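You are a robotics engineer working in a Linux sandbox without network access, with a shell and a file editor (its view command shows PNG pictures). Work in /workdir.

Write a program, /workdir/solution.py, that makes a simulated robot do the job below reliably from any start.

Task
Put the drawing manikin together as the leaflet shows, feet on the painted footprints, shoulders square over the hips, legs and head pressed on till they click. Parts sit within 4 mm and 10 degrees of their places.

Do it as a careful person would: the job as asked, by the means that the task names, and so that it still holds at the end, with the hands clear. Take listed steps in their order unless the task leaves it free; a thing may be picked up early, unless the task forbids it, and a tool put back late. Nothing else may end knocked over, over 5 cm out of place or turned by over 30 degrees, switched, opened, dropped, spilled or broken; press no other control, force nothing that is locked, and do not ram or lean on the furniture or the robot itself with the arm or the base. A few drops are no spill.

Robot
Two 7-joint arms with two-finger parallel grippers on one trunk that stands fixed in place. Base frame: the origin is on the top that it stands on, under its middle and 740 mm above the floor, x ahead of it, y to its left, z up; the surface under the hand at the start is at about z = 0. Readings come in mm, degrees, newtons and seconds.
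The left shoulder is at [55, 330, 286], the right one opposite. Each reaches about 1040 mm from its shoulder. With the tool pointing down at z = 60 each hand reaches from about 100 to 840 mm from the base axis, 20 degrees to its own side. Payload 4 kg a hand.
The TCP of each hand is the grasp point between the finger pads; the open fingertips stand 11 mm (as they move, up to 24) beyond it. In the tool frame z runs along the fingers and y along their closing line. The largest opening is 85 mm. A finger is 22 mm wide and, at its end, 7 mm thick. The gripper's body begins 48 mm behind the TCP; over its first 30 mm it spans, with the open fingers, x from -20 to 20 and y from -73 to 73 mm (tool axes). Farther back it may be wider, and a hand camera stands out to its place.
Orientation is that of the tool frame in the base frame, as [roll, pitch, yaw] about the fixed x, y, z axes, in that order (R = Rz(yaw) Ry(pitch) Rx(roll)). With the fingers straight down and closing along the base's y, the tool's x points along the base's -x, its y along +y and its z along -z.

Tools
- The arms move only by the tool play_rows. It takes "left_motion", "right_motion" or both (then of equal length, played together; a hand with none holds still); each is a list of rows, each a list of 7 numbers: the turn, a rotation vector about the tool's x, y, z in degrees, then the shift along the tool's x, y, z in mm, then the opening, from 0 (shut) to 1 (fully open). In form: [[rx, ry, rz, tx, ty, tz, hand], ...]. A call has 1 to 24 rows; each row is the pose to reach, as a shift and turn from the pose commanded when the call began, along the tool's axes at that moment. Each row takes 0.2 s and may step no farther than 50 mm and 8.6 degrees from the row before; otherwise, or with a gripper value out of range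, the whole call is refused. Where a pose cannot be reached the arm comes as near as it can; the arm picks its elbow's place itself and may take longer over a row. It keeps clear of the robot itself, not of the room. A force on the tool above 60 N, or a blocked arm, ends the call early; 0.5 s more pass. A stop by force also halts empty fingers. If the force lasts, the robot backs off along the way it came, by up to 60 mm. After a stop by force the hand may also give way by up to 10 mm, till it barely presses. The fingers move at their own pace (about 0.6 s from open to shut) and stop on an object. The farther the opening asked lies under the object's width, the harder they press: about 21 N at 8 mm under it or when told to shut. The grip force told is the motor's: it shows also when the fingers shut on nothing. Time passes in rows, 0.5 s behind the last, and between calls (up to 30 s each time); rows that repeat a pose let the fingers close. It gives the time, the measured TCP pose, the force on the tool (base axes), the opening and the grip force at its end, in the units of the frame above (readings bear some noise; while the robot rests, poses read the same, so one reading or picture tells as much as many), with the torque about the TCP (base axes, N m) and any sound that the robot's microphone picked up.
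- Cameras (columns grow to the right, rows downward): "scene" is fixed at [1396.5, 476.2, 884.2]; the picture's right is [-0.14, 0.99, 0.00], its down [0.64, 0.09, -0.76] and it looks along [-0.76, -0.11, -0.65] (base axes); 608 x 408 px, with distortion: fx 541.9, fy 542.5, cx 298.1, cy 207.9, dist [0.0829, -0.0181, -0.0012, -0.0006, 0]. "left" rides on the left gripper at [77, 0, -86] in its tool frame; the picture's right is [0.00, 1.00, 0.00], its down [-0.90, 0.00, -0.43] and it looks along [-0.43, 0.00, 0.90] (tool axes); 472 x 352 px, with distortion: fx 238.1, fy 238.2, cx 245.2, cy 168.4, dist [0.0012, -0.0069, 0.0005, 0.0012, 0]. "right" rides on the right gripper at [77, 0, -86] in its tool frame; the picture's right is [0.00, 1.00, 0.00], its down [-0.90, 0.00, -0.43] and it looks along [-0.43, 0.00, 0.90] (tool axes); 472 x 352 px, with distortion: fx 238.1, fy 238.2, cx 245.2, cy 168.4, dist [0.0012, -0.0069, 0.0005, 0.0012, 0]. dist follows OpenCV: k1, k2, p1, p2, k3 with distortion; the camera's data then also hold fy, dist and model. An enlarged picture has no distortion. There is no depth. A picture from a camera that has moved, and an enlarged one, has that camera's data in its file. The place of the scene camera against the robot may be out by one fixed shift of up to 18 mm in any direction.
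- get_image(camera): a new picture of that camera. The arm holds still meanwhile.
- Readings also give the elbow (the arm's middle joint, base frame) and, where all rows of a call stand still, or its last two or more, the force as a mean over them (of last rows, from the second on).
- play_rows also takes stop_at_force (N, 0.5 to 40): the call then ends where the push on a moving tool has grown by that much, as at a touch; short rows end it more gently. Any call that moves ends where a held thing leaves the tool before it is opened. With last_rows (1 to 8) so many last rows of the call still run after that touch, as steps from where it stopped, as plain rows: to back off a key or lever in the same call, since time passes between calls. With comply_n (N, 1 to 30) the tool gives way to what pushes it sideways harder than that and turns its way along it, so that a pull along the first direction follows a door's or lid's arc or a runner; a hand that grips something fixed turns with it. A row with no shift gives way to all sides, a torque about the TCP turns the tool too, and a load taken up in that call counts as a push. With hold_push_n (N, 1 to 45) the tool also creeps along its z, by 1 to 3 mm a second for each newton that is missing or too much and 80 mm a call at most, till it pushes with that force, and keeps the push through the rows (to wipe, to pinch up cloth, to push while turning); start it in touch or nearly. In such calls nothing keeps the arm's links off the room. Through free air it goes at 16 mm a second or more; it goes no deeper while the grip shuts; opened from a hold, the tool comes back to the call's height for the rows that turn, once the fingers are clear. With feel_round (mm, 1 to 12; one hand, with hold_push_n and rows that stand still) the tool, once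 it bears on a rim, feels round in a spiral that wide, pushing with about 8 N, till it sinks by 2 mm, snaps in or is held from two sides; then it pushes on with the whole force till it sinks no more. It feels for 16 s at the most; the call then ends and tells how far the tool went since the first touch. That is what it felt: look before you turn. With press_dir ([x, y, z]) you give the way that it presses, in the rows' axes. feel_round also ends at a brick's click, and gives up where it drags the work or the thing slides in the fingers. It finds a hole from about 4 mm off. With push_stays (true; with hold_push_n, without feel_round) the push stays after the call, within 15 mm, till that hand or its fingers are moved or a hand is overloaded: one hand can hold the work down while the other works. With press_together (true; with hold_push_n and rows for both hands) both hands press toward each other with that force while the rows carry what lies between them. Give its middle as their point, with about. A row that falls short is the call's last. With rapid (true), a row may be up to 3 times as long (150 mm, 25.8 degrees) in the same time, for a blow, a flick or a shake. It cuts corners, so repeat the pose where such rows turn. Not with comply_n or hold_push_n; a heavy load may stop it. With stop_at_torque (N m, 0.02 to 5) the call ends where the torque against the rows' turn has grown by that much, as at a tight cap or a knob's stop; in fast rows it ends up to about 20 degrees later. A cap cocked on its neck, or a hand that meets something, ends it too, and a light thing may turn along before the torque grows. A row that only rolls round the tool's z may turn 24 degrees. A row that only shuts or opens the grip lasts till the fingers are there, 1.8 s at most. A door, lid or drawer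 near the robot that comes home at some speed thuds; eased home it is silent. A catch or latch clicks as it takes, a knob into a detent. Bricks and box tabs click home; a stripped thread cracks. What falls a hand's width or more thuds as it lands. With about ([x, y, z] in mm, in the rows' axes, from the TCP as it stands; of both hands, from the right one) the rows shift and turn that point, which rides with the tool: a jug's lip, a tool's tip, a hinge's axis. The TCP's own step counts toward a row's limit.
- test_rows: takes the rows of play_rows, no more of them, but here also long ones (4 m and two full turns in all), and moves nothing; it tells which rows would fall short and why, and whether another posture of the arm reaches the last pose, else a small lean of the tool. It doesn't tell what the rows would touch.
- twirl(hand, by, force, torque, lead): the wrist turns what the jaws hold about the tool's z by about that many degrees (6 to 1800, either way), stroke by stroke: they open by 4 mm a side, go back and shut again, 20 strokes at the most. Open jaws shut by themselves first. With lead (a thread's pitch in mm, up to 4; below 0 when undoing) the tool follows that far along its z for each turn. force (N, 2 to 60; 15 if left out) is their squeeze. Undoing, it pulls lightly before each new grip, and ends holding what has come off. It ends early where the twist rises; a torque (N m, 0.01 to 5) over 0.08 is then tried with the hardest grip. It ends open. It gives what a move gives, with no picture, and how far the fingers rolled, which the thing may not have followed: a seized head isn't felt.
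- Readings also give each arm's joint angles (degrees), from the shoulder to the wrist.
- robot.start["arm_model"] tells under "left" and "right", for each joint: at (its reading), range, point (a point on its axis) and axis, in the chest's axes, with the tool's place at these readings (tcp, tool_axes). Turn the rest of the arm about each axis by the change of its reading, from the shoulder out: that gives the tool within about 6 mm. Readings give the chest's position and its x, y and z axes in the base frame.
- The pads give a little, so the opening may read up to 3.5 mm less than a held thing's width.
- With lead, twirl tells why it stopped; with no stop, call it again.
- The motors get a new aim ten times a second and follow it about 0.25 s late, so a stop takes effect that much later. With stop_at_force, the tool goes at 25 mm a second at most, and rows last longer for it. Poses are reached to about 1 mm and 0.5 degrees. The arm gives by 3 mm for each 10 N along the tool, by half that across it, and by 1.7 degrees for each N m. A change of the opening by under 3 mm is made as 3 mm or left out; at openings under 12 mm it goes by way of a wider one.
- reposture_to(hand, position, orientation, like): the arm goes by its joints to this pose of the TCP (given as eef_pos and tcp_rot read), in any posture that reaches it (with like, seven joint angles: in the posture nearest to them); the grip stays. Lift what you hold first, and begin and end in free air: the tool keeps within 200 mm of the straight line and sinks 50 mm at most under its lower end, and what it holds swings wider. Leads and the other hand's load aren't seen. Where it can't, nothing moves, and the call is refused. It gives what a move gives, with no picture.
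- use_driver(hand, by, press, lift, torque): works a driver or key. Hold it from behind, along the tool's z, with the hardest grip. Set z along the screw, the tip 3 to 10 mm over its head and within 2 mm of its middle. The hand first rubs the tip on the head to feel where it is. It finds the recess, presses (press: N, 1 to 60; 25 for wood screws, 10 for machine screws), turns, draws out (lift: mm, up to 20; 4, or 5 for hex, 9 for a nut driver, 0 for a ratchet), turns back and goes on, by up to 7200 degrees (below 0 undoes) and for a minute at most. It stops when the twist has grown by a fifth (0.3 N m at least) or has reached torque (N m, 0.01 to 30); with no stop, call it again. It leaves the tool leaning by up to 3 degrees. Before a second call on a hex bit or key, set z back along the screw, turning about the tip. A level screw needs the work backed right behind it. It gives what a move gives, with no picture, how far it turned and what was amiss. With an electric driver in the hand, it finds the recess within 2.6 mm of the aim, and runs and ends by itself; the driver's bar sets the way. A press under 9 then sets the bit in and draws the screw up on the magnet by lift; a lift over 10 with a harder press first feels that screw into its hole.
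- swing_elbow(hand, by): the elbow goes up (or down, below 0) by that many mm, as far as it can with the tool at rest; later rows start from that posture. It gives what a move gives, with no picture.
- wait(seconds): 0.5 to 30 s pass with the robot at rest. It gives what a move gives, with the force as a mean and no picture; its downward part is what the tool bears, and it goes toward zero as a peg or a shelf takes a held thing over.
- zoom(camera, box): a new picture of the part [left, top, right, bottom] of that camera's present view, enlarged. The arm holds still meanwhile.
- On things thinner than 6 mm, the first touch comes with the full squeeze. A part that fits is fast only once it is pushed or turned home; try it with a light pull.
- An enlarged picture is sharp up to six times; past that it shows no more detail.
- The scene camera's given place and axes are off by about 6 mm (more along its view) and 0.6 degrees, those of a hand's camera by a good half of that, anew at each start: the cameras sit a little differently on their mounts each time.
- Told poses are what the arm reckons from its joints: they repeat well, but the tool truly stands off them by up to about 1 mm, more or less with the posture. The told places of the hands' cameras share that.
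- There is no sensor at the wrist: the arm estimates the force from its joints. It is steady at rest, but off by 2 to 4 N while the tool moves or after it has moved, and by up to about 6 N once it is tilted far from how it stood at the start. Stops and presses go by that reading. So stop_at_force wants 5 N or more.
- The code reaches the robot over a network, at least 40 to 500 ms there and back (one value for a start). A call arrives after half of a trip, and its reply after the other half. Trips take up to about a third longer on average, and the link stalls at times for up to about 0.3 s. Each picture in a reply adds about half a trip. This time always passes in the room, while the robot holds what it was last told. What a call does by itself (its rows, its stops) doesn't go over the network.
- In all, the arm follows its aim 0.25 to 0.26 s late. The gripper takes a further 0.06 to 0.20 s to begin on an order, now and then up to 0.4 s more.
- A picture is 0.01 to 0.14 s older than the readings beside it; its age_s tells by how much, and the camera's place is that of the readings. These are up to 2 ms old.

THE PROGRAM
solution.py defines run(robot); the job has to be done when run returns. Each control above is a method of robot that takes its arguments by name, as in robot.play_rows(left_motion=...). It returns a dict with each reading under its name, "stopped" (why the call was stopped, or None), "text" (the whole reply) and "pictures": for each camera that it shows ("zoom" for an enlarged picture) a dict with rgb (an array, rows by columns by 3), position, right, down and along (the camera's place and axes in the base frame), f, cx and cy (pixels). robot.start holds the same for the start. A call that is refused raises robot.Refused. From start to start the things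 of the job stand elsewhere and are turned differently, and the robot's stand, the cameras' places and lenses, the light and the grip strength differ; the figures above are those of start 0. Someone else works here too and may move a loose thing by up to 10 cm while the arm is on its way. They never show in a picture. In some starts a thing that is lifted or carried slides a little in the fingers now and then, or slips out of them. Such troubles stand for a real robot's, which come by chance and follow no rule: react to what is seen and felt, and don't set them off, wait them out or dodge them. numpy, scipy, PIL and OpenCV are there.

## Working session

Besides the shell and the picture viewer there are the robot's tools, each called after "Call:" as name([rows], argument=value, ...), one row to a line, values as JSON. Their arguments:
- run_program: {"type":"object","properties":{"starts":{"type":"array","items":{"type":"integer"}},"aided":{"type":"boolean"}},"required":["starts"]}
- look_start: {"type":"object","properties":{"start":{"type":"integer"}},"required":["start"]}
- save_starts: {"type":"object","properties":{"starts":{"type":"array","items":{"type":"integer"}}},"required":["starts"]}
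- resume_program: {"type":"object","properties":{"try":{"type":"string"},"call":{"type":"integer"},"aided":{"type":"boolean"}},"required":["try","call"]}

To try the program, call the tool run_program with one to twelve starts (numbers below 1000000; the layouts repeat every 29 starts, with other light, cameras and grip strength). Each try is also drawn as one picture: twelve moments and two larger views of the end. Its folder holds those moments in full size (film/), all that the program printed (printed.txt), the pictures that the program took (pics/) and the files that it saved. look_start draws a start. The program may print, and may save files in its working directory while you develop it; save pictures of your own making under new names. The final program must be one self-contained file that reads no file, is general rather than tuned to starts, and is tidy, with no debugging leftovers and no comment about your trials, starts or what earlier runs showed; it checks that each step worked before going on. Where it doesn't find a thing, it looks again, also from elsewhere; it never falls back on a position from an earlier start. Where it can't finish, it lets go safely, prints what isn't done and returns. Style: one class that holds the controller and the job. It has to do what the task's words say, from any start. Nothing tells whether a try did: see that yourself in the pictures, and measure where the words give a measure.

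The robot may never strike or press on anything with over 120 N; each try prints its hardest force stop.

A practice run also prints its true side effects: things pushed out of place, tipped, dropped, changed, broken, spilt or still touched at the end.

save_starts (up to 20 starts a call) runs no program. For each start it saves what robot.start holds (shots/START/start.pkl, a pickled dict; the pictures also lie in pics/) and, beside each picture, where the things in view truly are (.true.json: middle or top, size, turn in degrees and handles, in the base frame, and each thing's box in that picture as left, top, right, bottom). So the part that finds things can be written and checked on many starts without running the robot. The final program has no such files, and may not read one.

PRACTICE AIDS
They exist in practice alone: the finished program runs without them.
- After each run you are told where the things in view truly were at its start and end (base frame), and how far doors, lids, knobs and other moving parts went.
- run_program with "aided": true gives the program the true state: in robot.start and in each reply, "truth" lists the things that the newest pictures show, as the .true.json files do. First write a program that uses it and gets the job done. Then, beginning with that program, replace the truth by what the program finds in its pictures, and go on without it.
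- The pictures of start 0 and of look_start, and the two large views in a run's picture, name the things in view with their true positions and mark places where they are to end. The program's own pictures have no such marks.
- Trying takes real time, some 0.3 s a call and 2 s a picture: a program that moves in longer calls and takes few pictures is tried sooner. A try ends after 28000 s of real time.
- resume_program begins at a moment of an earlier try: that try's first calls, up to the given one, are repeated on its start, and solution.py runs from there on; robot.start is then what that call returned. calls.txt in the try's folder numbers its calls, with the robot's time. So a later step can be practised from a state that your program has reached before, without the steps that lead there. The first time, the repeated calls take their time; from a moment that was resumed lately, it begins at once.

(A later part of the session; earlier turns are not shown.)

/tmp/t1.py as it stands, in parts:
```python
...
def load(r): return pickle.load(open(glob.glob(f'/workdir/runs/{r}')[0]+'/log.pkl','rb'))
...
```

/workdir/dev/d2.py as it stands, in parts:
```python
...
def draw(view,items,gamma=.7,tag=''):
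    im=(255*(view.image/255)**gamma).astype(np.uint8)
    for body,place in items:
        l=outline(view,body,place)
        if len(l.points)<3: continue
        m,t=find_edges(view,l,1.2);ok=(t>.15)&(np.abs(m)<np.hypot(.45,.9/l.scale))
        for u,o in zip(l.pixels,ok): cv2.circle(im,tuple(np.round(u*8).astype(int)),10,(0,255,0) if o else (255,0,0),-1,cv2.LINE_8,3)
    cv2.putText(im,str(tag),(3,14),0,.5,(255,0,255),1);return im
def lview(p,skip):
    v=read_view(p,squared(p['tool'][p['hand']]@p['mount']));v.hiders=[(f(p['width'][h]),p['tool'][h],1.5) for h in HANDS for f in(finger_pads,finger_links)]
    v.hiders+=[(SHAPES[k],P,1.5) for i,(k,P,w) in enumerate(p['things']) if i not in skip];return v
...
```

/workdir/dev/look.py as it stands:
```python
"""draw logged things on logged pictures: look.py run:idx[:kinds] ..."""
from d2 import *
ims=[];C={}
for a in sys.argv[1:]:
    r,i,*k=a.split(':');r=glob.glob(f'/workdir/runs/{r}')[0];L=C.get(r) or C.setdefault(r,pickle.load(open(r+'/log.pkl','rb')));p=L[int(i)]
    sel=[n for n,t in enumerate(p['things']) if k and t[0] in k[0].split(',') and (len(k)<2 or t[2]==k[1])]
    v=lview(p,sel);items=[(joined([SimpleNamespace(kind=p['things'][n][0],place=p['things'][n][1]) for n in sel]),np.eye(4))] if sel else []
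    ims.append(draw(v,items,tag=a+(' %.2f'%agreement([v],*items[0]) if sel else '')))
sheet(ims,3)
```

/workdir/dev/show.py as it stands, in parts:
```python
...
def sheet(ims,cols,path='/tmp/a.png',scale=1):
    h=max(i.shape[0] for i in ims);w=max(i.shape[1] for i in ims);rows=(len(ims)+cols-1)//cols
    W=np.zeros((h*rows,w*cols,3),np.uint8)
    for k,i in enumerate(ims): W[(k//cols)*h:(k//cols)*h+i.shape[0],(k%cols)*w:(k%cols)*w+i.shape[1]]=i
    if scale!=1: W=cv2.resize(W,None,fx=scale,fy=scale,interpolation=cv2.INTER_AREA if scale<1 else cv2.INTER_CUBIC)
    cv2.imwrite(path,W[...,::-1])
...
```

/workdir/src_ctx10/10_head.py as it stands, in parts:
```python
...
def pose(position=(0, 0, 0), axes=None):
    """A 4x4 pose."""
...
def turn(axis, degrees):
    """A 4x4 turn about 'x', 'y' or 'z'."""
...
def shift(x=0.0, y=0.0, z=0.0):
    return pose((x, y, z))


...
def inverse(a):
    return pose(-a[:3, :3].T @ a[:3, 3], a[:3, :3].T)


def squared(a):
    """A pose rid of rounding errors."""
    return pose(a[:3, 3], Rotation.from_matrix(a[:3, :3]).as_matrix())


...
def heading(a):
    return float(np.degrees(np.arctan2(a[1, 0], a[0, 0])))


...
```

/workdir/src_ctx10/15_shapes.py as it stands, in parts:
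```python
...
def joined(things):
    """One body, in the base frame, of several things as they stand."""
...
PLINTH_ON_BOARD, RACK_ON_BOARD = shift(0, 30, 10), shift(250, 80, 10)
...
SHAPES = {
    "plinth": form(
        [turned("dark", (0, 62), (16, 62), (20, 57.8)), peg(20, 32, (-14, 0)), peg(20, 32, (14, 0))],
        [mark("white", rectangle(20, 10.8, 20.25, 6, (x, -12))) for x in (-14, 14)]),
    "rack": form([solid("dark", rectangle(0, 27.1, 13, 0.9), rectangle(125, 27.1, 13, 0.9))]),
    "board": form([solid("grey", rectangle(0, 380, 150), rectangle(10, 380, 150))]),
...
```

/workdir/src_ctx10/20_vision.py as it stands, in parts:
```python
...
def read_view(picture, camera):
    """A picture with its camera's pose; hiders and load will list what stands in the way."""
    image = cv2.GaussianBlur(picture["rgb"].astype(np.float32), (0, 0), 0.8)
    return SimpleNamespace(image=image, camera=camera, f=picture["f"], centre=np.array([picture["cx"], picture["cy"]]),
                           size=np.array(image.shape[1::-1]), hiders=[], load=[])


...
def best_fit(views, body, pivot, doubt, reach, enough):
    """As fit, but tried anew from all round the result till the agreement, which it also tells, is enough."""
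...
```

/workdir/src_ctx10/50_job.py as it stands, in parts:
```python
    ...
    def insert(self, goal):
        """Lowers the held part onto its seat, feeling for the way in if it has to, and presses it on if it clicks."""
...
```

```bash
cd /workdir/dev; cat d2.py | head -50; sed -n 1,78p ../src/17_parts.py; grep -n "arm" ../src/15_shapes.py
```

```text
import sys;sys.path.insert(0,'/workdir/dev')
from fake import *
from show import sheet
def draw(view,items,gamma=.7,tag=''):
    im=(255*(view.image/255)**gamma).astype(np.uint8)
    for body,place in items:
        l=outline(view,body,place)
        if len(l.points)<3: continue
        m,t=find_edges(view,l,1.2);ok=(t>.15)&(np.abs(m)<np.hypot(.45,.9/l.scale))
        for u,o in zip(l.pixels,ok): cv2.circle(im,tuple(np.round(u*8).astype(int)),10,(0,255,0) if o else (255,0,0),-1,cv2.LINE_8,3)
    cv2.putText(im,str(tag),(3,14),0,.5,(255,0,255),1);return im
def lview(p,skip):
    v=read_view(p,squared(p['tool'][p['hand']]@p['mount']));v.hiders=[(f(p['width'][h]),p['tool'][h],1.5) for h in HANDS for f in(finger_pads,finger_links)]
    v.hiders+=[(SHAPES[k],P,1.5) for i,(k,P,w) in enumerate(p['things']) if i not in skip];return v
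if __name__=='__main__':
  ims=[]
  for name in sys.argv[2:]:
    L=pickle.load(open(name,'rb'))
    for n,p in enumerate(L):
        f=[i for i,t in enumerate(p['things']) if t[2]=='figure']
        if p['tag'] in('inspect','insert') and p['things'][f[-1]][0] in sys.argv[1].split(',') and len(ims)<12:
            k,P,_=p['things'][f[-1]];v=lview(p,[f[-1]]);b=joined([SimpleNamespace(kind=k,place=P)]);m,s=best_fit([v],b,P,(1.5,1.5,2,2,2,5),4)
            ims.append(draw(v,[(b,m)],tag=f'{n} {k} {s:.2f}'))
  sheet(ims,3)


# ---------------------------------------------------------------- parts

def part(seats, rests_on, entry, sites, spins=1, flips=False, clicks=False, drops=(0,)):
    """How a part joins the figure.

    seats: its poses on the plinth; rests_on: the parts that show where that is; entry: how far it slides on;
    sites: where to grip it, as x, z and the widths across y and x; spins and flips: how it may be turned;
    drops: how far above its seat it may be left to slide down its peg."""
    return SimpleNamespace(seats=seats, rests_on=rests_on, entry=entry, sites=sites, spins=spins, flips=flips,
                           clicks=clicks, drops=drops)


PARTS = {
    "leg": part([shift(x, 0, 20) for x in (-14, 14)], ["plinth"], 12, [(0, 110, 22.7, 22.7), (0, 48, 17.5, 17.5)],
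                clicks=True),
    "hips": part([shift(z=148.3)], ["leg"], 10.7, [(0, 10, 32, 53.6), (0, 19, 30.5, 52)], spins=2),
    "ball": part([shift(z=178.4)], ["hips"], 32, [(0, 10, 27.5, 27.5)], spins=12, flips=True, drops=(0, 6)),
    "chest": part([shift(z=198.4)], ["hips", "ball"], 12, [(0, 40, 33.8, 56.6)], spins=2),
    "arm": part([turn("z", a) @ shift(19.1, 0, 249.4) for a in (0, 180)], ["chest"], 10,
                [(20.5, -4, 18.8, 18.8), (20.5, -26, 16, 16), (20.5, -62, 13, 13)]),
    "neck": part([shift(z=249.4)], ["chest"], 22.3, [(0, 6, 15, 15)], spins=12, flips=True, drops=(0, 4, 8)),
    "head": part([shift(z=261.4)], ["chest", "neck"], 10.3, [(0, 19, 27, 27)], spins=12, clicks=True),
}
LIMBS = ("leg", "arm")
ORDER = [kind for kind in PARTS for _ in PARTS[kind].seats]
RACK_SLOTS = [RACK_ON_BOARD @ turn("z", a) @ shift(19.1, 0, 125.3) @ turn("y", 3) for a in (0, 180)]
STATIONS = np.array([(0, -20, 10), (230, -20, 10), (-230, -20, 10), (120, -150, 10), (-120, -150, 10), (120, 90, 10),
                     (-120, 90, 10), (400, -120, 10), (-400, -120, 10), (380, 120, 10), (-380, 120, 10)], float)


@cache
def symmetries(kind):
    """The poses in which a part fills the same room as it does unmoved."""
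    spins = [turn("z", 360 * i / PARTS[kind].spins) for i in range(PARTS[kind].spins)]
    flip = shift(z=SHAPES[kind].points[:, 2].max()) @ turn("x", 180)
    return spins + [spin @ flip for spin in spins if PARTS[kind].flips]


def tilt(poses):
    """How far tools are from pointing straight down."""
    return np.degrees(np.arccos(np.clip(-poses[..., 2, 2], -1, 1)))


def is_upright(kind, place):
    """Whether a part stands as it does in the figure."""
    return place[2, 2] > 0.98 or (PARTS[kind].flips and place[2, 2] < -0.98)


def is_hanging(thing):
    """Whether a loose thing is an arm on the rack."""
    return thing.kind == "arm" and thing.place[2, 3] > 100


def grips_of(thing):
    """Ways to grip a part as it rests: tool poses in its frame, each with its width, site and drawback."""
    up, found = thing.place[2, :3], []
    level = np.degrees(np.arctan2(up[1], up[0])) if np.hypot(*up[:2]) > 0.2 else 0.0
    for rank, (x, z, across_y, across_x) in enumerate(PARTS[thing.kind].sites):
        for spin in np.arange(0, 360, 15) + level if across_y == across_x else (0, 90, 180, 270):
            width = across_x if spin % 180 == 90 else across_y
            for lean in range(-165, 181, 15):
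                site = shift(x, 0, z) @ turn("z", spin) @ turn("y", lean) @ turn("x", 180)
                if tilt(thing.place @ site) < 62 and abs(up @ site[:3, 1]) < 0.45:
                    found += [SimpleNamespace(tool=site @ shift(off, 0, depth - fingertip(width)), width=width, site=site,
                                              drawback=25 * rank + (width - across_y) + 120 / depth + 8 * abs(off))
                              for depth in (2.5, 4.5, 6, 8, 11, 15) for off in (0, -4, 4, -7, 7)]
    return found


def room_blocks(workplace):
    """The table, and the wall with its shelf, brackets and peg rail, round the place where the board belongs."""
    boxes = [((-2000, -2000, -500), (2000, 2000, 0)), ((-2000, 531, 0), (2000, 1500, 2000)),
             ((-2000, 290, 737), (2000, 1500, 2000)), ((-520, 516, 410), (120, 1500, 495))]
    boxes += [((x - 60, 390, 590), (x + 60, 1500, 800)) for x in (-620, 620)]
    pegs = [rod(*apply(workplace, [(x, 530, 450), (x, 447, 464)]), 13) for x in (-400, -200, 0)]
    return [block(workplace @ pose(np.add(low, high) / 2), np.subtract(high, low) / 2) for low, high in boxes] + pegs
155:    "arm": form([
```

```bash
cd /workdir/dev; sed -n 150,168p ../src/15_shapes.py; cat > /tmp/t20.py <<'E'
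import sys;sys.path.insert(0,'/workdir/dev')
from d2 import *
import json
from PIL import Image
L=pickle.load(open('/workdir/runs/031_start174/log.pkl','rb'))
for i,p in enumerate(L):
    if p['tag'] in('look_at',) and any(k=='arm' and w=='loose' for k,P,w in p['things']) and p['clock']>290: print(i,p['tag'],p['clock'],end=';')
p=[p for p in L if p['hand']=='left' and p['clock']>290][0]
print(p['board'],p['mount']-CAMERA_MOUNT)
def pic(n,run='030_start174'):
    j=json.load(open(f'/workdir/runs/{run}/pics/{n:03d}_zoom.json'));j['rgb']=np.array(Image.open(f'/workdir/runs/{run}/pics/{n:03d}_zoom.png').convert('RGB'))
    told=squared(pose(j['position'],np.column_stack([j[k] for k in('right','down','along')])))
    return j,told
# told vs mount in 031
q=p;told=squared(pose(q['position'],np.column_stack([q[k] for k in('right','down','along')])));corr=inverse(told)@q['tool']['left']@q['mount']
ims=[]
for n in (203,205,212,215):
    j,told=pic(n);v=read_view(j,told@corr)
    rack=(SHAPES['rack'],p['board']@RACK_ON_BOARD);arm=(SHAPES['arm'],p['board']@RACK_SLOTS[0])
    ims.append(draw(v,[rack,arm],tag=n))
    v.hiders=[(*rack,1.5)];body=joined([SimpleNamespace(kind='arm',place=arm[1])])
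    m,s=best_fit([v],body,arm[1],(2.3,2.3,1,2,2,3),4,.8);print(n,s,(inverse(arm[1])@m@arm[1])[:3,3])
    ims.append(draw(v,[(body,m)],tag=f'{n} {s:.2f}'))
sheet(ims,4)
E
python3 /tmp/t20.py
```

```text
                 bore(20) + [mark("crease", oval(20, 9.5)), mark("crease", oval(0, 9.5), -0.05)]),
    "chest": form([lofted((0, 15.4, 10.2), (3, 19.95, 11.9), (22.3, 26, 15.65), (36.3, 28.3, 16.9), (48, 28.3, 16.7),
                          (51, 26.4, 15.7)), peg(51, 73.3)],
                  [mark("hole", rectangle(49.55, 1.65, 4.15, at=(x, 0)), 1.55) for x in (-19.1, 19.1)]
                  + [mark("crease", oval(51, 26.4, 15.7, SQUARISH))]),
    "arm": form([
        turned("dark", (6.1, 4), (2.55, 8), (-2, 9.35), (-4.1, 9.4), (-7.4, 9), (-11.5, 7.5), at=(20.5, 0)),
        turned("light", (-11.5, 7.6), (-25.9, 8), (-48.4, 6), at=(20.5, 0)),
        turned("dark", (-48.4, 4.3), (-50.2, 6.1), (-54.8, 6.1), (-56.5, 4.3), at=(20.5, 0)),
        turned("light", (-56.5, 6.05), (-66.4, 6.6), (-89.5, 4.2), at=(20.5, 0)),
        solid("light", *(oval(z, a, b, at=(20.5, 0)) for z, a, b in
                         ((-89.5, 2.5, 3.35), (-97.6, 4, 6.7), (-106.8, 3.6, 6), (-112.7, 1.8, 3)))),
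        solid("steel", *(rectangle(z, 9.5, 3.7, at=(8.25, 0)) for z in (0, 3.3))),
        solid("steel", *(rectangle(z, 1.25, 3.7) for z in (-10, 0)))]),
    "neck": form([turned("dark", *mirrored(12, (0, 6.5), (1, 7.5)))], bore(12)),
    "head": form([turned("light", (0, 6.8), (4, 9.6), (11, 12.3), (19.5, 13.5), (23.5, 13.3), (28.5, 12.1),
                         (33.7, 8.9), (36.4, 4))],
                 [mark("crease", oval(28.5, 12.1)), mark("crease", oval(33.7, 8.9)), mark("hole", oval(1.3, 3.3), -1.4)]),
}
73 look_at 297.5;75 look_at 299.7;81 look_at 345.9;82 look_at 354.3;83 look_at 375.4;85 look_at 379.6;92 look_at 400.7;93 look_at 408.5;[[  0.7  -0.7   0.  449.7]
 [  0.7   0.7   0.  326.5]
 [  0.    0.    1.    0. ]
 [  0.    0.    0.    1. ]] [[-0.  -0.   0.  -0.1]
 [-0.  -0.   0.   2.6]
 [-0.   0.   0.   3.5]
 [ 0.   0.   0.   0. ]]
203 0.03125 [ 0.1 -0.4  0. ]
205 0.08196721311475409 [-0.4 -0.3 -0. ]
212 0.03333333333333333 [-0.7  0.7 -0.1]
215 0.04918032786885246 [-0.4  1.2 -0.1]
```

View /tmp/a.png

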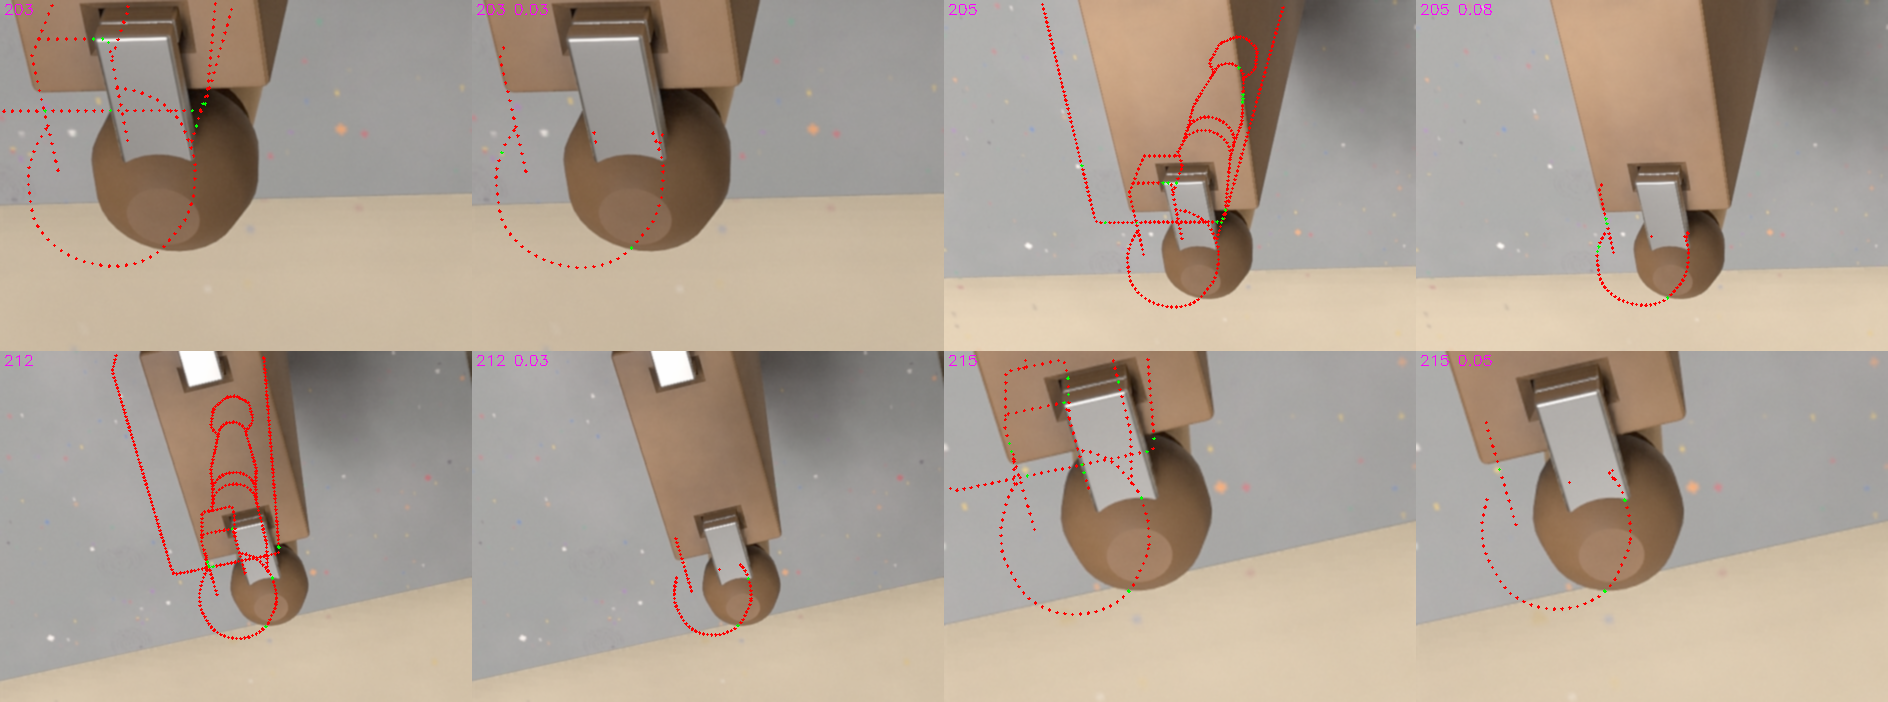

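```bash
cd /workdir/dev; cat >> /tmp/t20.py <<'E'
print('headings',[(i,round(heading(L[i]['board']),2),L[i]['board'][:2,3].round(1).tolist()) for i in range(len(L)) if L[i]['board'] is not None and (i==0 or L[i-1]['board'] is None or not np.allclose(L[i]['board'],L[i-1]['board']))])
print(corr.round(3).tolist())
E
python3 /tmp/t20.py | tail -2; grep -nE "fit (confirm|check_rack|locate_board|measure_seat)" ../runs/031_start174/detail.txt | cut -c1-130 | head -70; python3 look.py '031*174:73:arm,rack:loose' '031*174:75:arm,rack:loose' '031*174:81:arm,rack:loose' '031*174:82:arm,rack:loose' '031*174:92:arm,rack:loose' '031*174:93:arm,rack:loose'
```

```text
headings [(0, 0.0, [0.0, 0.0]), (2, 45.0, [443.3, 309.3]), (5, 45.0, [446.9, 327.0]), (6, 45.17, [451.8, 329.8]), (16, 44.17, [451.8, 322.8]), (18, 43.47, [449.7, 326.5])]
[[1.0, 0.0, 0.002, 1.84], [-0.0, 1.0, -0.002, -0.623], [-0.002, 0.002, 1.0, 1.097], [0.0, 0.0, 0.0, 1.0]]
2:       fit locate_board 5 ['board', 'plinth', 'rack', 'arm', 'arm'] [ 5.5 -1.5  0.1] [ 0.  -0.   0.2] 0.95
14:       fit locate_board 17 ['board', 'plinth', 'rack', 'arm', 'arm'] [ 1.1  4.2 -0.6] [-0.   0.  -0.7] 0.14
24:       fit confirm 27 ['leg'] [-0.2 -0.   0.3] [ 0.   0.  -0.3] 0.78
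27:       fit confirm 28 ['leg'] [-0.3 -0.2  0.4] [-0.  -0.   0.1] 0.8
37:       fit measure_seat 30 ['plinth'] [ 1.6 -0.6 -0.1] [-0.  -0.   1.5] 0.97
40:       fit measure_seat 32 ['plinth'] [-0.3  0.2  0.4] [-0.1  0.1  0.3] 0.88
41:       fit measure_seat 32 ['plinth'] [-0.2  0.3 -0. ] [-0.  -0.  -0.2] 0.98
47:       fit measure_seat 33 ['plinth'] [-0.1 -0.6 -0.3] [ 0.  -0.  -0.1] 1.0
58:       fit confirm 39 ['leg'] [ 0.  -0.1  0.4] [-0.  -0.  -0.1] 0.85
63:       fit confirm 40 ['leg'] [-0.1  0.2 -0.2] [-0.  -0.1  0. ] 0.81
69:       fit measure_seat 42 ['plinth'] [ 0.2 -0.  -0.2] [-0.1 -0.  -0. ] 0.99
72:       fit measure_seat 44 ['plinth'] [-0.   0.2 -0.1] [-0.  -0.   0.1] 0.95
73:       fit measure_seat 44 ['plinth'] [-0.   0.2  0.1] [ 0.  -0.  -0.1] 0.96
79:       fit measure_seat 45 ['plinth'] [-0.2 -0.1 -0.2] [-0.  -0.  -0.1] 1.0
93:       fit confirm 52 ['hips'] [-0.  -0.1  0.1] [-0.  -0.   0.1] 0.91
96:       fit confirm 53 ['hips'] [ 0.1  0.5 -0.4] [-0.   0.   0.1] 0.89
105:       fit measure_seat 55 ['leg', 'leg'] [ 0.2  0.4 -0.1] [ 0.2 -0.  -0.7] 0.81
108:       fit measure_seat 57 ['leg', 'leg'] [-1.2 -0.6  1.2] [0.1 0.  0.6] 0.73
109:       fit measure_seat 57 ['leg', 'leg'] [ 0.2 -0.   0. ] [-0. -0. -0.] 0.92
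114:       fit measure_seat 58 ['leg', 'leg'] [-0.2 -0.6 -0.3] [-0.  -0.1 -0.3] 0.99
120:       fit confirm 61 ['ball'] [0.  0.  0.1] [ 0.  -0.   0.8] 0.84
123:       fit confirm 62 ['ball'] [-0.  -0.1 -0.1] [-0.  -0.   0.4] 0.85
129:       fit measure_seat 64 ['hips'] [ 0.7  0.6 -0.3] [-0.   0.   0.7] 0.82
132:       fit measure_seat 66 ['hips'] [ 0.7  0.2 -1.3] [-0.2 -0.1  0.3] 0.75
133:       fit measure_seat 66 ['hips'] [ 0.  -0.2  0. ] [-0.   0.  -0.3] 0.75
138:       fit measure_seat 67 ['hips'] [-0.1 -0.   0. ] [-0.   0.  -0.3] 0.77
145:       fit confirm 71 ['chest'] [-0.  0. -0.] [ 0. -0. -0.] 0.97
148:       fit confirm 72 ['chest'] [-0.   0.  -0.1] [ 0. -0.  0.] 0.96
154:       fit measure_seat 74 ['hips', 'ball'] [0.9 0.5 0.9] [-0.   0.1  0.2] 0.84
157:       fit measure_seat 76 ['hips', 'ball'] [-0.1 -0.1 -0.4] [ 0.  -0.  -0.4] 0.81
158:       fit measure_seat 76 ['hips', 'ball'] [ 0.  -0.3  0. ] [-0.  -0.   0.2] 0.83
163:       fit measure_seat 77 ['hips', 'ball'] [-0.  -0.1 -0.1] [0.  0.  0.3] 0.8
179:       fit confirm 81 ['arm'] [-6.2  5.8 -0.2] [-0.1  0.3  1.7] 0.6
182:       fit confirm 82 ['arm'] [-0.  0.  0.] [0.  0.1 0. ] 0.54
191:       fit measure_seat 84 ['chest'] [-0.5 -0.1 -0.2] [ 0.1 -0.2  0.1] 0.81
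196:       fit measure_seat 86 ['chest'] [-0.1  0.  -0. ] [ 0.1 -0.1 -0.1] 0.8
197:       fit measure_seat 86 ['chest'] [-0.2  0.2  0. ] [ 0.   0.  -0.4] 1.0
202:       fit measure_seat 87 ['chest'] [ 0.2 -0.3 -0. ] [0.1 0.1 0.5] 0.94
211:       fit confirm 92 ['arm'] [-4.6  3.2 -0. ] [-1.  -0.7  1. ] 0.71
214:       fit confirm 93 ['arm'] [-1.7  0.6  0.6] [0.6 2.8 1. ] 0.61
222:       fit measure_seat 95 ['chest'] [ 0.1 -0.1  0.2] [-0.1 -0.1  0.1] 0.83
226:       fit measure_seat 97 ['chest'] [-0.1  0.  -0. ] [-0.  -0.1 -0.2] 0.81
227:       fit measure_seat 97 ['chest'] [-0.3  0.   0. ] [ 0. -0.  0.] 0.87
232:       fit measure_seat 98 ['chest'] [-0.3  0.5 -0.1] [0.  0.  0.7] 0.82
239:       fit confirm 102 ['neck'] [0.1 0.1 0.2] [ 0.  -0.  -0.2] 1.0
242:       fit confirm 103 ['neck'] [0.2 0.2 0.3] [ 0.  -0.   0.2] 0.99
248:       fit measure_seat 105 ['chest'] [-0.8 -0.1  0.1] [ 0.  -0.  -0.1] 0.77
251:       fit measure_seat 107 ['chest'] [0.1 0.  0. ] [ 0.1 -0.   0.1] 0.76
252:       fit measure_seat 107 ['chest'] [ 0.5  0.1 -0.1] [-0.   0.   0.1] 0.82
257:       fit measure_seat 108 ['chest'] [-0.3  0.3 -0.4] [-0.1 -0.   0. ] 0.81
263:       fit confirm 111 ['head'] [-0.1  0.1  0.7] [0.  0.  0.4] 0.97
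266:       fit confirm 112 ['head'] [ 0.2 -0.2 -0.6] [0.  0.  0.6] 0.72
274:       fit measure_seat 114 ['chest', 'neck'] [-0.6  0.2  0.2] [ 0.   0.  -0.1] 0.6
279:       fit measure_seat 116 ['chest', 'neck'] [0.3 0.  0.5] [-0.  -0.  -0.1] 0.62
280:       fit measure_seat 116 ['chest', 'neck'] [ 0.1 -0.2 -0. ] [0.  0.  0.2] 0.6
286:       fit measure_seat 117 ['chest', 'neck'] [-0.  -0.6 -0.2] [ 0. -0.  0.] 0.68
```

View /tmp/a.png

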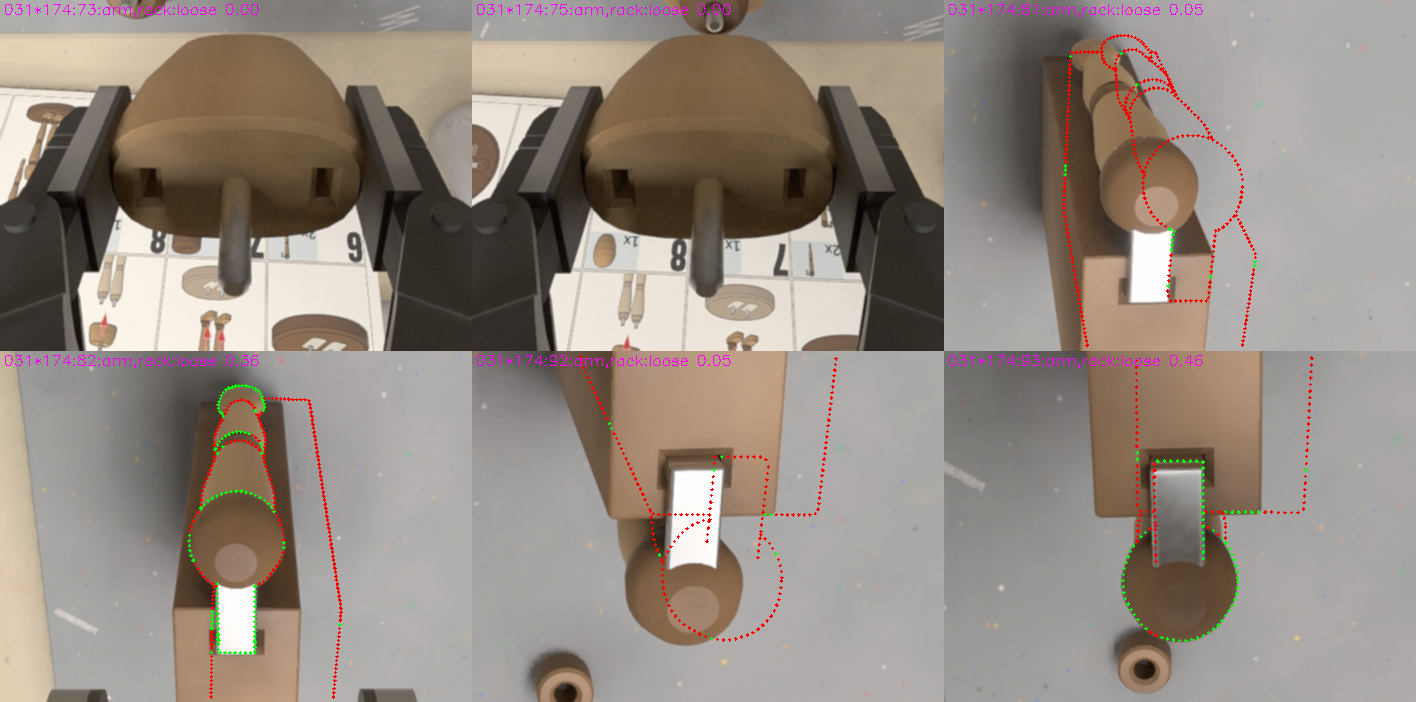

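```bash
cd /workdir/dev; sed -n 1,20p ../runs/031_start174/detail.txt | cut -c1-220; cat ../src/25_detect.py; cat > /tmp/t21.py <<'E'
import sys;sys.path.insert(0,'/workdir/dev')
from d2 import *
L=pickle.load(open('/workdir/runs/031_start174/log.pkl','rb'))
ims=[]
for i in range(13,18):
    p=L[i];print(i,p['tag'],p['hand'],(p['mount']-CAMERA_MOUNT)[:3,3]);v=lview(p,range(99));B=shift(450,327)@turn('z',45)
    ims.append(draw(v,[(SHAPES['board'],B),(SHAPES['plinth'],B@shift(0,30,10)),(SHAPES['rack'],B@RACK_ON_BOARD)],tag=i))
sheet(ims,3)
E
python3 /tmp/t21.py
```

```text
  11.7 play r 7  [357.2 188.7 306.1] q [ 52  55  -5  22 -11 113 121] F [2.1 0.8 1.5] w 85.1 0.0 
       fit locate_board 5 ['board', 'plinth', 'rack', 'arm', 'arm'] [ 5.5 -1.5  0.1] [ 0.  -0.   0.2] 0.95
       identify 7 [-84. 159.  20.] [] -> ('leg', array([-100. ,  133.6,   78.2]), [-0.0, 0.0, 1.0], 1.68) 3.6
       identify 8 [-120.   73.   20.] [] -> ('chest', array([-126.2,   66.1,   37. ]), [-0.0, 0.0, 1.0], 1.93) 2.7
       identify 9 [-215.  112.   20.] [] -> ('hips', array([-214.2,  111.4,   26.2]), [0.0, -0.0, 1.0], 1.95) 2.6
       identify 10 [-233.   32.   20.] [] -> ('leg', array([-229.1,   31.3,   78.2]), [0.0, 0.0, 1.0], 1.52) 2.2
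       identify 11 [ 20. -92.  20.] [] -> ('ball', array([ 20.1, -91.7,  20. ]), [0.0, 0.0, 1.0], 1.84) 2.8
       identify 12 [138.  90.  20.] [] -> ('neck', array([140.7,  90.5,  16. ]), [0.0, -0.0, 1.0], 1.85) 2.3
  37.8 play r 24  [379.4 -55.2 319.7] q [ 62  23  39  80 -18  90 -31] F [1.  1.7 0.1] w 85.1 0.0 
  43.1 play r 23  [ 400.  -280.   331.7] q [  78   22   97   98  -22   85 -159] F [1.  0.9 0.3] w 85.1 0.1 
  44.8 play l 1  [303.1 346.  346. ] q [-101  -31  -55  106  -25   93 -131] F [ 0.2  0.3 -0.3] w 20.0 0.1 
  46.3 play l 4  [407.4 315.8 302.3] q [-119  -36  -80   99  -35   89 -137] F [-1.8  2.7 -0.2] w 20.0 0.2 
  48.2 play l 2  [407.3 315.7 302.4] q [-119  -36  -80   99  -35   88 -137] F [-1.8  2.6 -0.1] w 84.7 0.1 
       fit locate_board 17 ['board', 'plinth', 'rack', 'arm', 'arm'] [ 1.1  4.2 -0.6] [-0.   0.  -0.7] 0.14
       identify 19 [-124.   63.   50.] ['chest'] -> ('chest', array([-126.2,   63. ,   36.9]), [0.0, 0.0, 1.0], 1.92) 0.1
       identify 20 [ 27. -90.  20.] ['ball'] -> ('ball', array([ 23.2, -90.8,  19.8]), [0.0, 0.0, 1.0], 1.87) 0.1
       identify 21 [142.  96.  16.] ['neck'] -> ('neck', array([137.3,  93.8,  16. ]), [-0.0, -0.0, 1.0], 1.94) 2.2
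       identify 22 [ 364. -107.   20.] [] -> ('head', array([352.6, -99.7,  29.6]), [0.0, 0.0, 1.0], 1.87) 2.4
===== grip leg 2 ('cost', 45, 'width', 22.7, 'at', array([  0. ,  -0. , 119.1]), 'z', array([-0.,  0., -1.]), 'y', array([-1.,  0.,  0.]), 'tilt', 0) 2.0
  61.0 play l 5  [288.7 307.5 214.5] q [-101  -38  -65  128  -35   73 -129] F [ 1.1  1.7 -0.7] w 37.2 0.2 


# ---------------------------------------------------------------- finding things

def paint(view, points, canvas, value=1):
    """Fills on a canvas what a convex set of points covers."""
    local = apply(inverse(view.camera), points)
    front, back = local[local[:, 2] > 10], local[local[:, 2] <= 10]
    if len(front):
        share = (front[:, None, 2:] - 10) / (front[:, None, 2:] - back[:, 2:])
        local = np.vstack([front, (front[:, None] + share * (back - front[:, None])).reshape(-1, 3)])
        pixels = (local[:, :2] / local[:, 2:] * view.f + view.centre).astype(np.float32)
        cv2.fillConvexPoly(canvas, np.round(8 * cv2.convexHull(pixels)).astype(np.int32), value, cv2.LINE_8, 3)
    return canvas


def blank(view):
    return np.zeros(view.size[::-1], np.uint8)


def silhouette(view, body, place):
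    """A canvas with 1 where a body shows light wood, 2 for dark wood and 3 for anything else."""
    canvas, eye = blank(view), apply(inverse(place), view.camera[:3, 3])
    for piece in sorted(body.pieces, key=lambda p: -np.linalg.norm(p.points.mean(0) - eye)):
        paint(view, apply(place, piece.points), canvas, {"light": 1, "dark": 2}.get(piece.tone, 3))
    return canvas


def disc(radius):
    size = 2 * int(round(radius)) + 1
    return cv2.getStructuringElement(cv2.MORPH_ELLIPSE, (size, size))


def uncovered(view):
    """Where no hider shows in a view."""
    covered = blank(view)
    for body, place, grow in view.hiders:
        distance = np.linalg.norm(apply(place, body.centre) - view.camera[:3, 3])
        covered |= cv2.dilate(silhouette(view, body, place), disc(min((2 * grow / distance + 0.004) * view.f, 20)))
    return covered == 0


def border_pairs(corners, gap, warmer, brighter=0.0, spacing=40.0):
    """Pairs of points just inside and outside a flat outline, and how the inner one should differ."""
    found, middle = [], corners.mean(0)
    for a, b in zip(corners, np.roll(corners, -1, 0)):
        count, along = int(np.linalg.norm(b - a) / spacing) + 1, unit(b - a)
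        inward = gap * unit(middle - a - along * (along @ (middle - a)))
        found += [(*(p + inward), *(p - inward), warmer, brighter)
                  for p in a + (np.arange(count)[:, None] + 0.5) / count * (b - a)]
    return np.array(found)


def board_pairs(gap):
    """Pairs of points that tell the grey board from the table, and the plinth and the rack from the board."""
    pairs = [border_pairs(rectangle(10, 380, 150), gap, -1),
             border_pairs(apply(PLINTH_ON_BOARD, oval(15, 61)[::2]), gap, 1, -0.3)]
    on_rack = [apply(RACK_ON_BOARD, [(0, 0, z), (x, y, z)]) for z in (40, 70, 100) for x, y in CIRCLE[::8] * (45 + gap)]
    return np.vstack(pairs + [(*inner, *outer, 1, -0.3) for inner, outer in on_rack])


def leaflet_pairs(gap):
    return border_pairs(apply(LEAFLET_LEAN, [(-210, 0, 0), (210, 0, 0), (210, 0, 297), (-210, 0, 297)]), gap, -1, 0.5, 25)


def best_stand(views, pairs, around, spans, steps):
    """The pose, shifted and turned on the level from a given one, at which pairs of points differ as they should.

    Also tells the share of all pairs that do so there."""
    xs, ys, yaws = (np.arange(-span, span + 0.01, step) for span, step in zip(spans, steps))
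    shifts = np.stack(np.meshgrid(xs, ys, [0]), -1).reshape(-1, 1, 3) @ around[:3, :3].T
    scores = np.zeros((len(yaws), len(shifts)))
    for view in views:
        logs = np.log(view.image + 10)
        looks = np.dstack([logs[..., 0] - logs[..., 2], logs.mean(2)])
        looks[~uncovered(view)] = np.nan
        looks[[0, -1]] = looks[:, [0, -1]] = np.nan
        for score, yaw in zip(scores, yaws):
            inner, outer = (sample(looks, project(view, apply(around @ turn("z", yaw), points) + shifts)[0])
                            for points in (pairs[:, :3], pairs[:, 3:6]))
            score += np.nansum(np.tanh(((inner - outer) * pairs[:, 6:]).sum(2) / 0.12), 1)
    i, j = np.unravel_index(scores.argmax(), scores.shape)
    return pose(shifts[j, 0]) @ around @ turn("z", yaws[i]), scores[i, j] / len(pairs)


def board_top(view, board):
    """Where a view looks at the inner part of the board."""
    return paint(view, apply(board, rectangle(10, 373, 143)), blank(view)) > 0


def wood_maps(view, board, grey):
    """How surely each pixel shows light and dark wood (1) or bare table or board (-1); grey is the board's tint."""
    tint = tints(view.image) - grey
    limit = np.where(board_top(view, board)[..., None], (0.11, 0.14), (0.155, 0.245))
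    limit = limit * (170 / np.clip(view.image[..., 1:2], 40, None)) ** 0.35
    wood = np.clip(((tint - limit) / 0.03).max(2), -1, 1)
    wood *= np.clip((view.image.mean(2) - 10) / 20, 0, 1) * np.clip((254 - view.image[..., 1]) / 6, 0, 1)
    wood *= uncovered(view) * paint(view, apply(board, TABLE), blank(view))
    light = np.clip((tint @ (-1.2, 1) + 0.015) / 0.06, 0, 1)
    return np.dstack([np.minimum(wood, wood * share) for share in (light, 1 - light)]).astype(np.float32)


def wood_patches(view, maps):
    """The patches of wood, largest first, each with its mask, its area and its corners on the ground."""
    scale = view.f / project(view, on_level(view, view.size / 2, 20))[1]
    wood = cv2.morphologyEx((maps.sum(2) > 0.3).astype(np.uint8), cv2.MORPH_OPEN, disc(1.4 * scale))
    count, labels, stats, middles = cv2.connectedComponentsWithStats(cv2.dilate(wood, disc(1.5 * scale)))
    patches = []
    for i in range(1, count):
        mask, middle = (labels == i) & (wood > 0), on_level(view, middles[i], 20)
        corners = stats[i, :2] + stats[i, 2:4] * np.array([(0, 0), (0, 1), (1, 0), (1, 1)])
        patches.append(SimpleNamespace(mask=mask, pixel=middles[i], middle=middle, corners=on_level(view, corners, 20),
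                                       area=mask.sum() * (project(view, middle)[1] / view.f) ** 2))
    return sorted((patch for patch in patches if patch.area > 16), key=lambda patch: -patch.area)


def slide(view, maps, body, place, reach):
    """Shifts a body on the level, by up to so many pixels, to where it covers most wood.

    Tells its pose, the wood that it covers and its size, both in pixels."""
    canvas = silhouette(view, body, place)
    x, y, width, height = cv2.boundingRect(canvas)
    if not width:
        return place, 0.0, 1.0
    template = (canvas[y:y + height, x:x + width, None] == (1, 2)).astype(np.float32)
    window = cv2.copyMakeBorder(maps, *[reach] * 4, cv2.BORDER_CONSTANT)[y:y + height + 2 * reach, x:x + width + 2 * reach]
    _, most, _, at = cv2.minMaxLoc(cv2.matchTemplate(window, template, cv2.TM_CCORR))
    centre = apply(place, body.centre)
    moved = on_level(view, project(view, centre)[0] + at - reach, centre[2])
    return pose(moved - centre) @ place, most, max(template.sum(), 1.0)


@cache
def rest_poses(kind):
    """The poses, round its centre, in which a part can rest on a level top, with the height of its centre."""
    body = SHAPES[kind]
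    planes = ConvexHull(body.points - body.centre).equations
    downs, heights = planes[:, :3], -planes[:, 3]
    balanced = ((downs * heights[:, None]) @ downs.T - heights).max(1) < 0.05
    steady = np.flatnonzero(balanced & (downs[:, 2] < 0.9) & (heights < 72))
    poses = []
    for i in steady[np.argsort(heights[steady])]:
        if all(angle_between(same[:3, :3] @ downs[i], -other[2, :3]) > 25 for other in poses for same in symmetries(kind)):
            axes = Rotation.align_vectors([-UP], [downs[i]])[0].as_matrix()
            poses.append(pose((0, 0, heights[i]), axes) @ pose(-body.centre))
    turned_poses = []
    for rest in poses:
        for place in (turn("z", yaw) @ rest for yaw in range(0, 360, 15)):
            if all(difference(kind, place, other) > 11 for other in turned_poses[-24:]):
                turned_poses.append(place)
    return turned_poses


def difference(kind, a, b):
    """The angle between two poses of a part, as far as it shows."""
    if PARTS[kind].spins > 2:
        angle = angle_between(a[:3, 2], b[:3, 2])
        return min(angle, 180 - angle) if PARTS[kind].flips else angle
    return turning(a @ np.array(symmetries(kind)), b).min()


def settled(body, place, ground):
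    """Where a body comes to rest when it is let down; ground gives the heights under points."""
    for _ in range(6):
        points, centre = apply(place, body.points), apply(place, body.centre)
        arms = points - centre
        lifts = np.column_stack([np.ones(len(arms)), arms[:, 1], -arms[:, 0]])
        step = linprog((1, 0, 0), -lifts, points[:, 2] - ground(points), bounds=[(None, None)] + [(-0.1, 0.1)] * 2).x
        place = pose(centre + step[0] * UP, Rotation.from_rotvec((*step[1:], 0)).as_matrix()) @ pose(-centre) @ place
    return place
13 calibrate left [0. 0. 0.]
14 calibrate left [0. 0. 0.]
15 locate_board left [-0.1  2.6  3.5]
16 look_at left [-0.1  2.6  3.5]
17 look_at left [-0.1  2.6  3.5]
```

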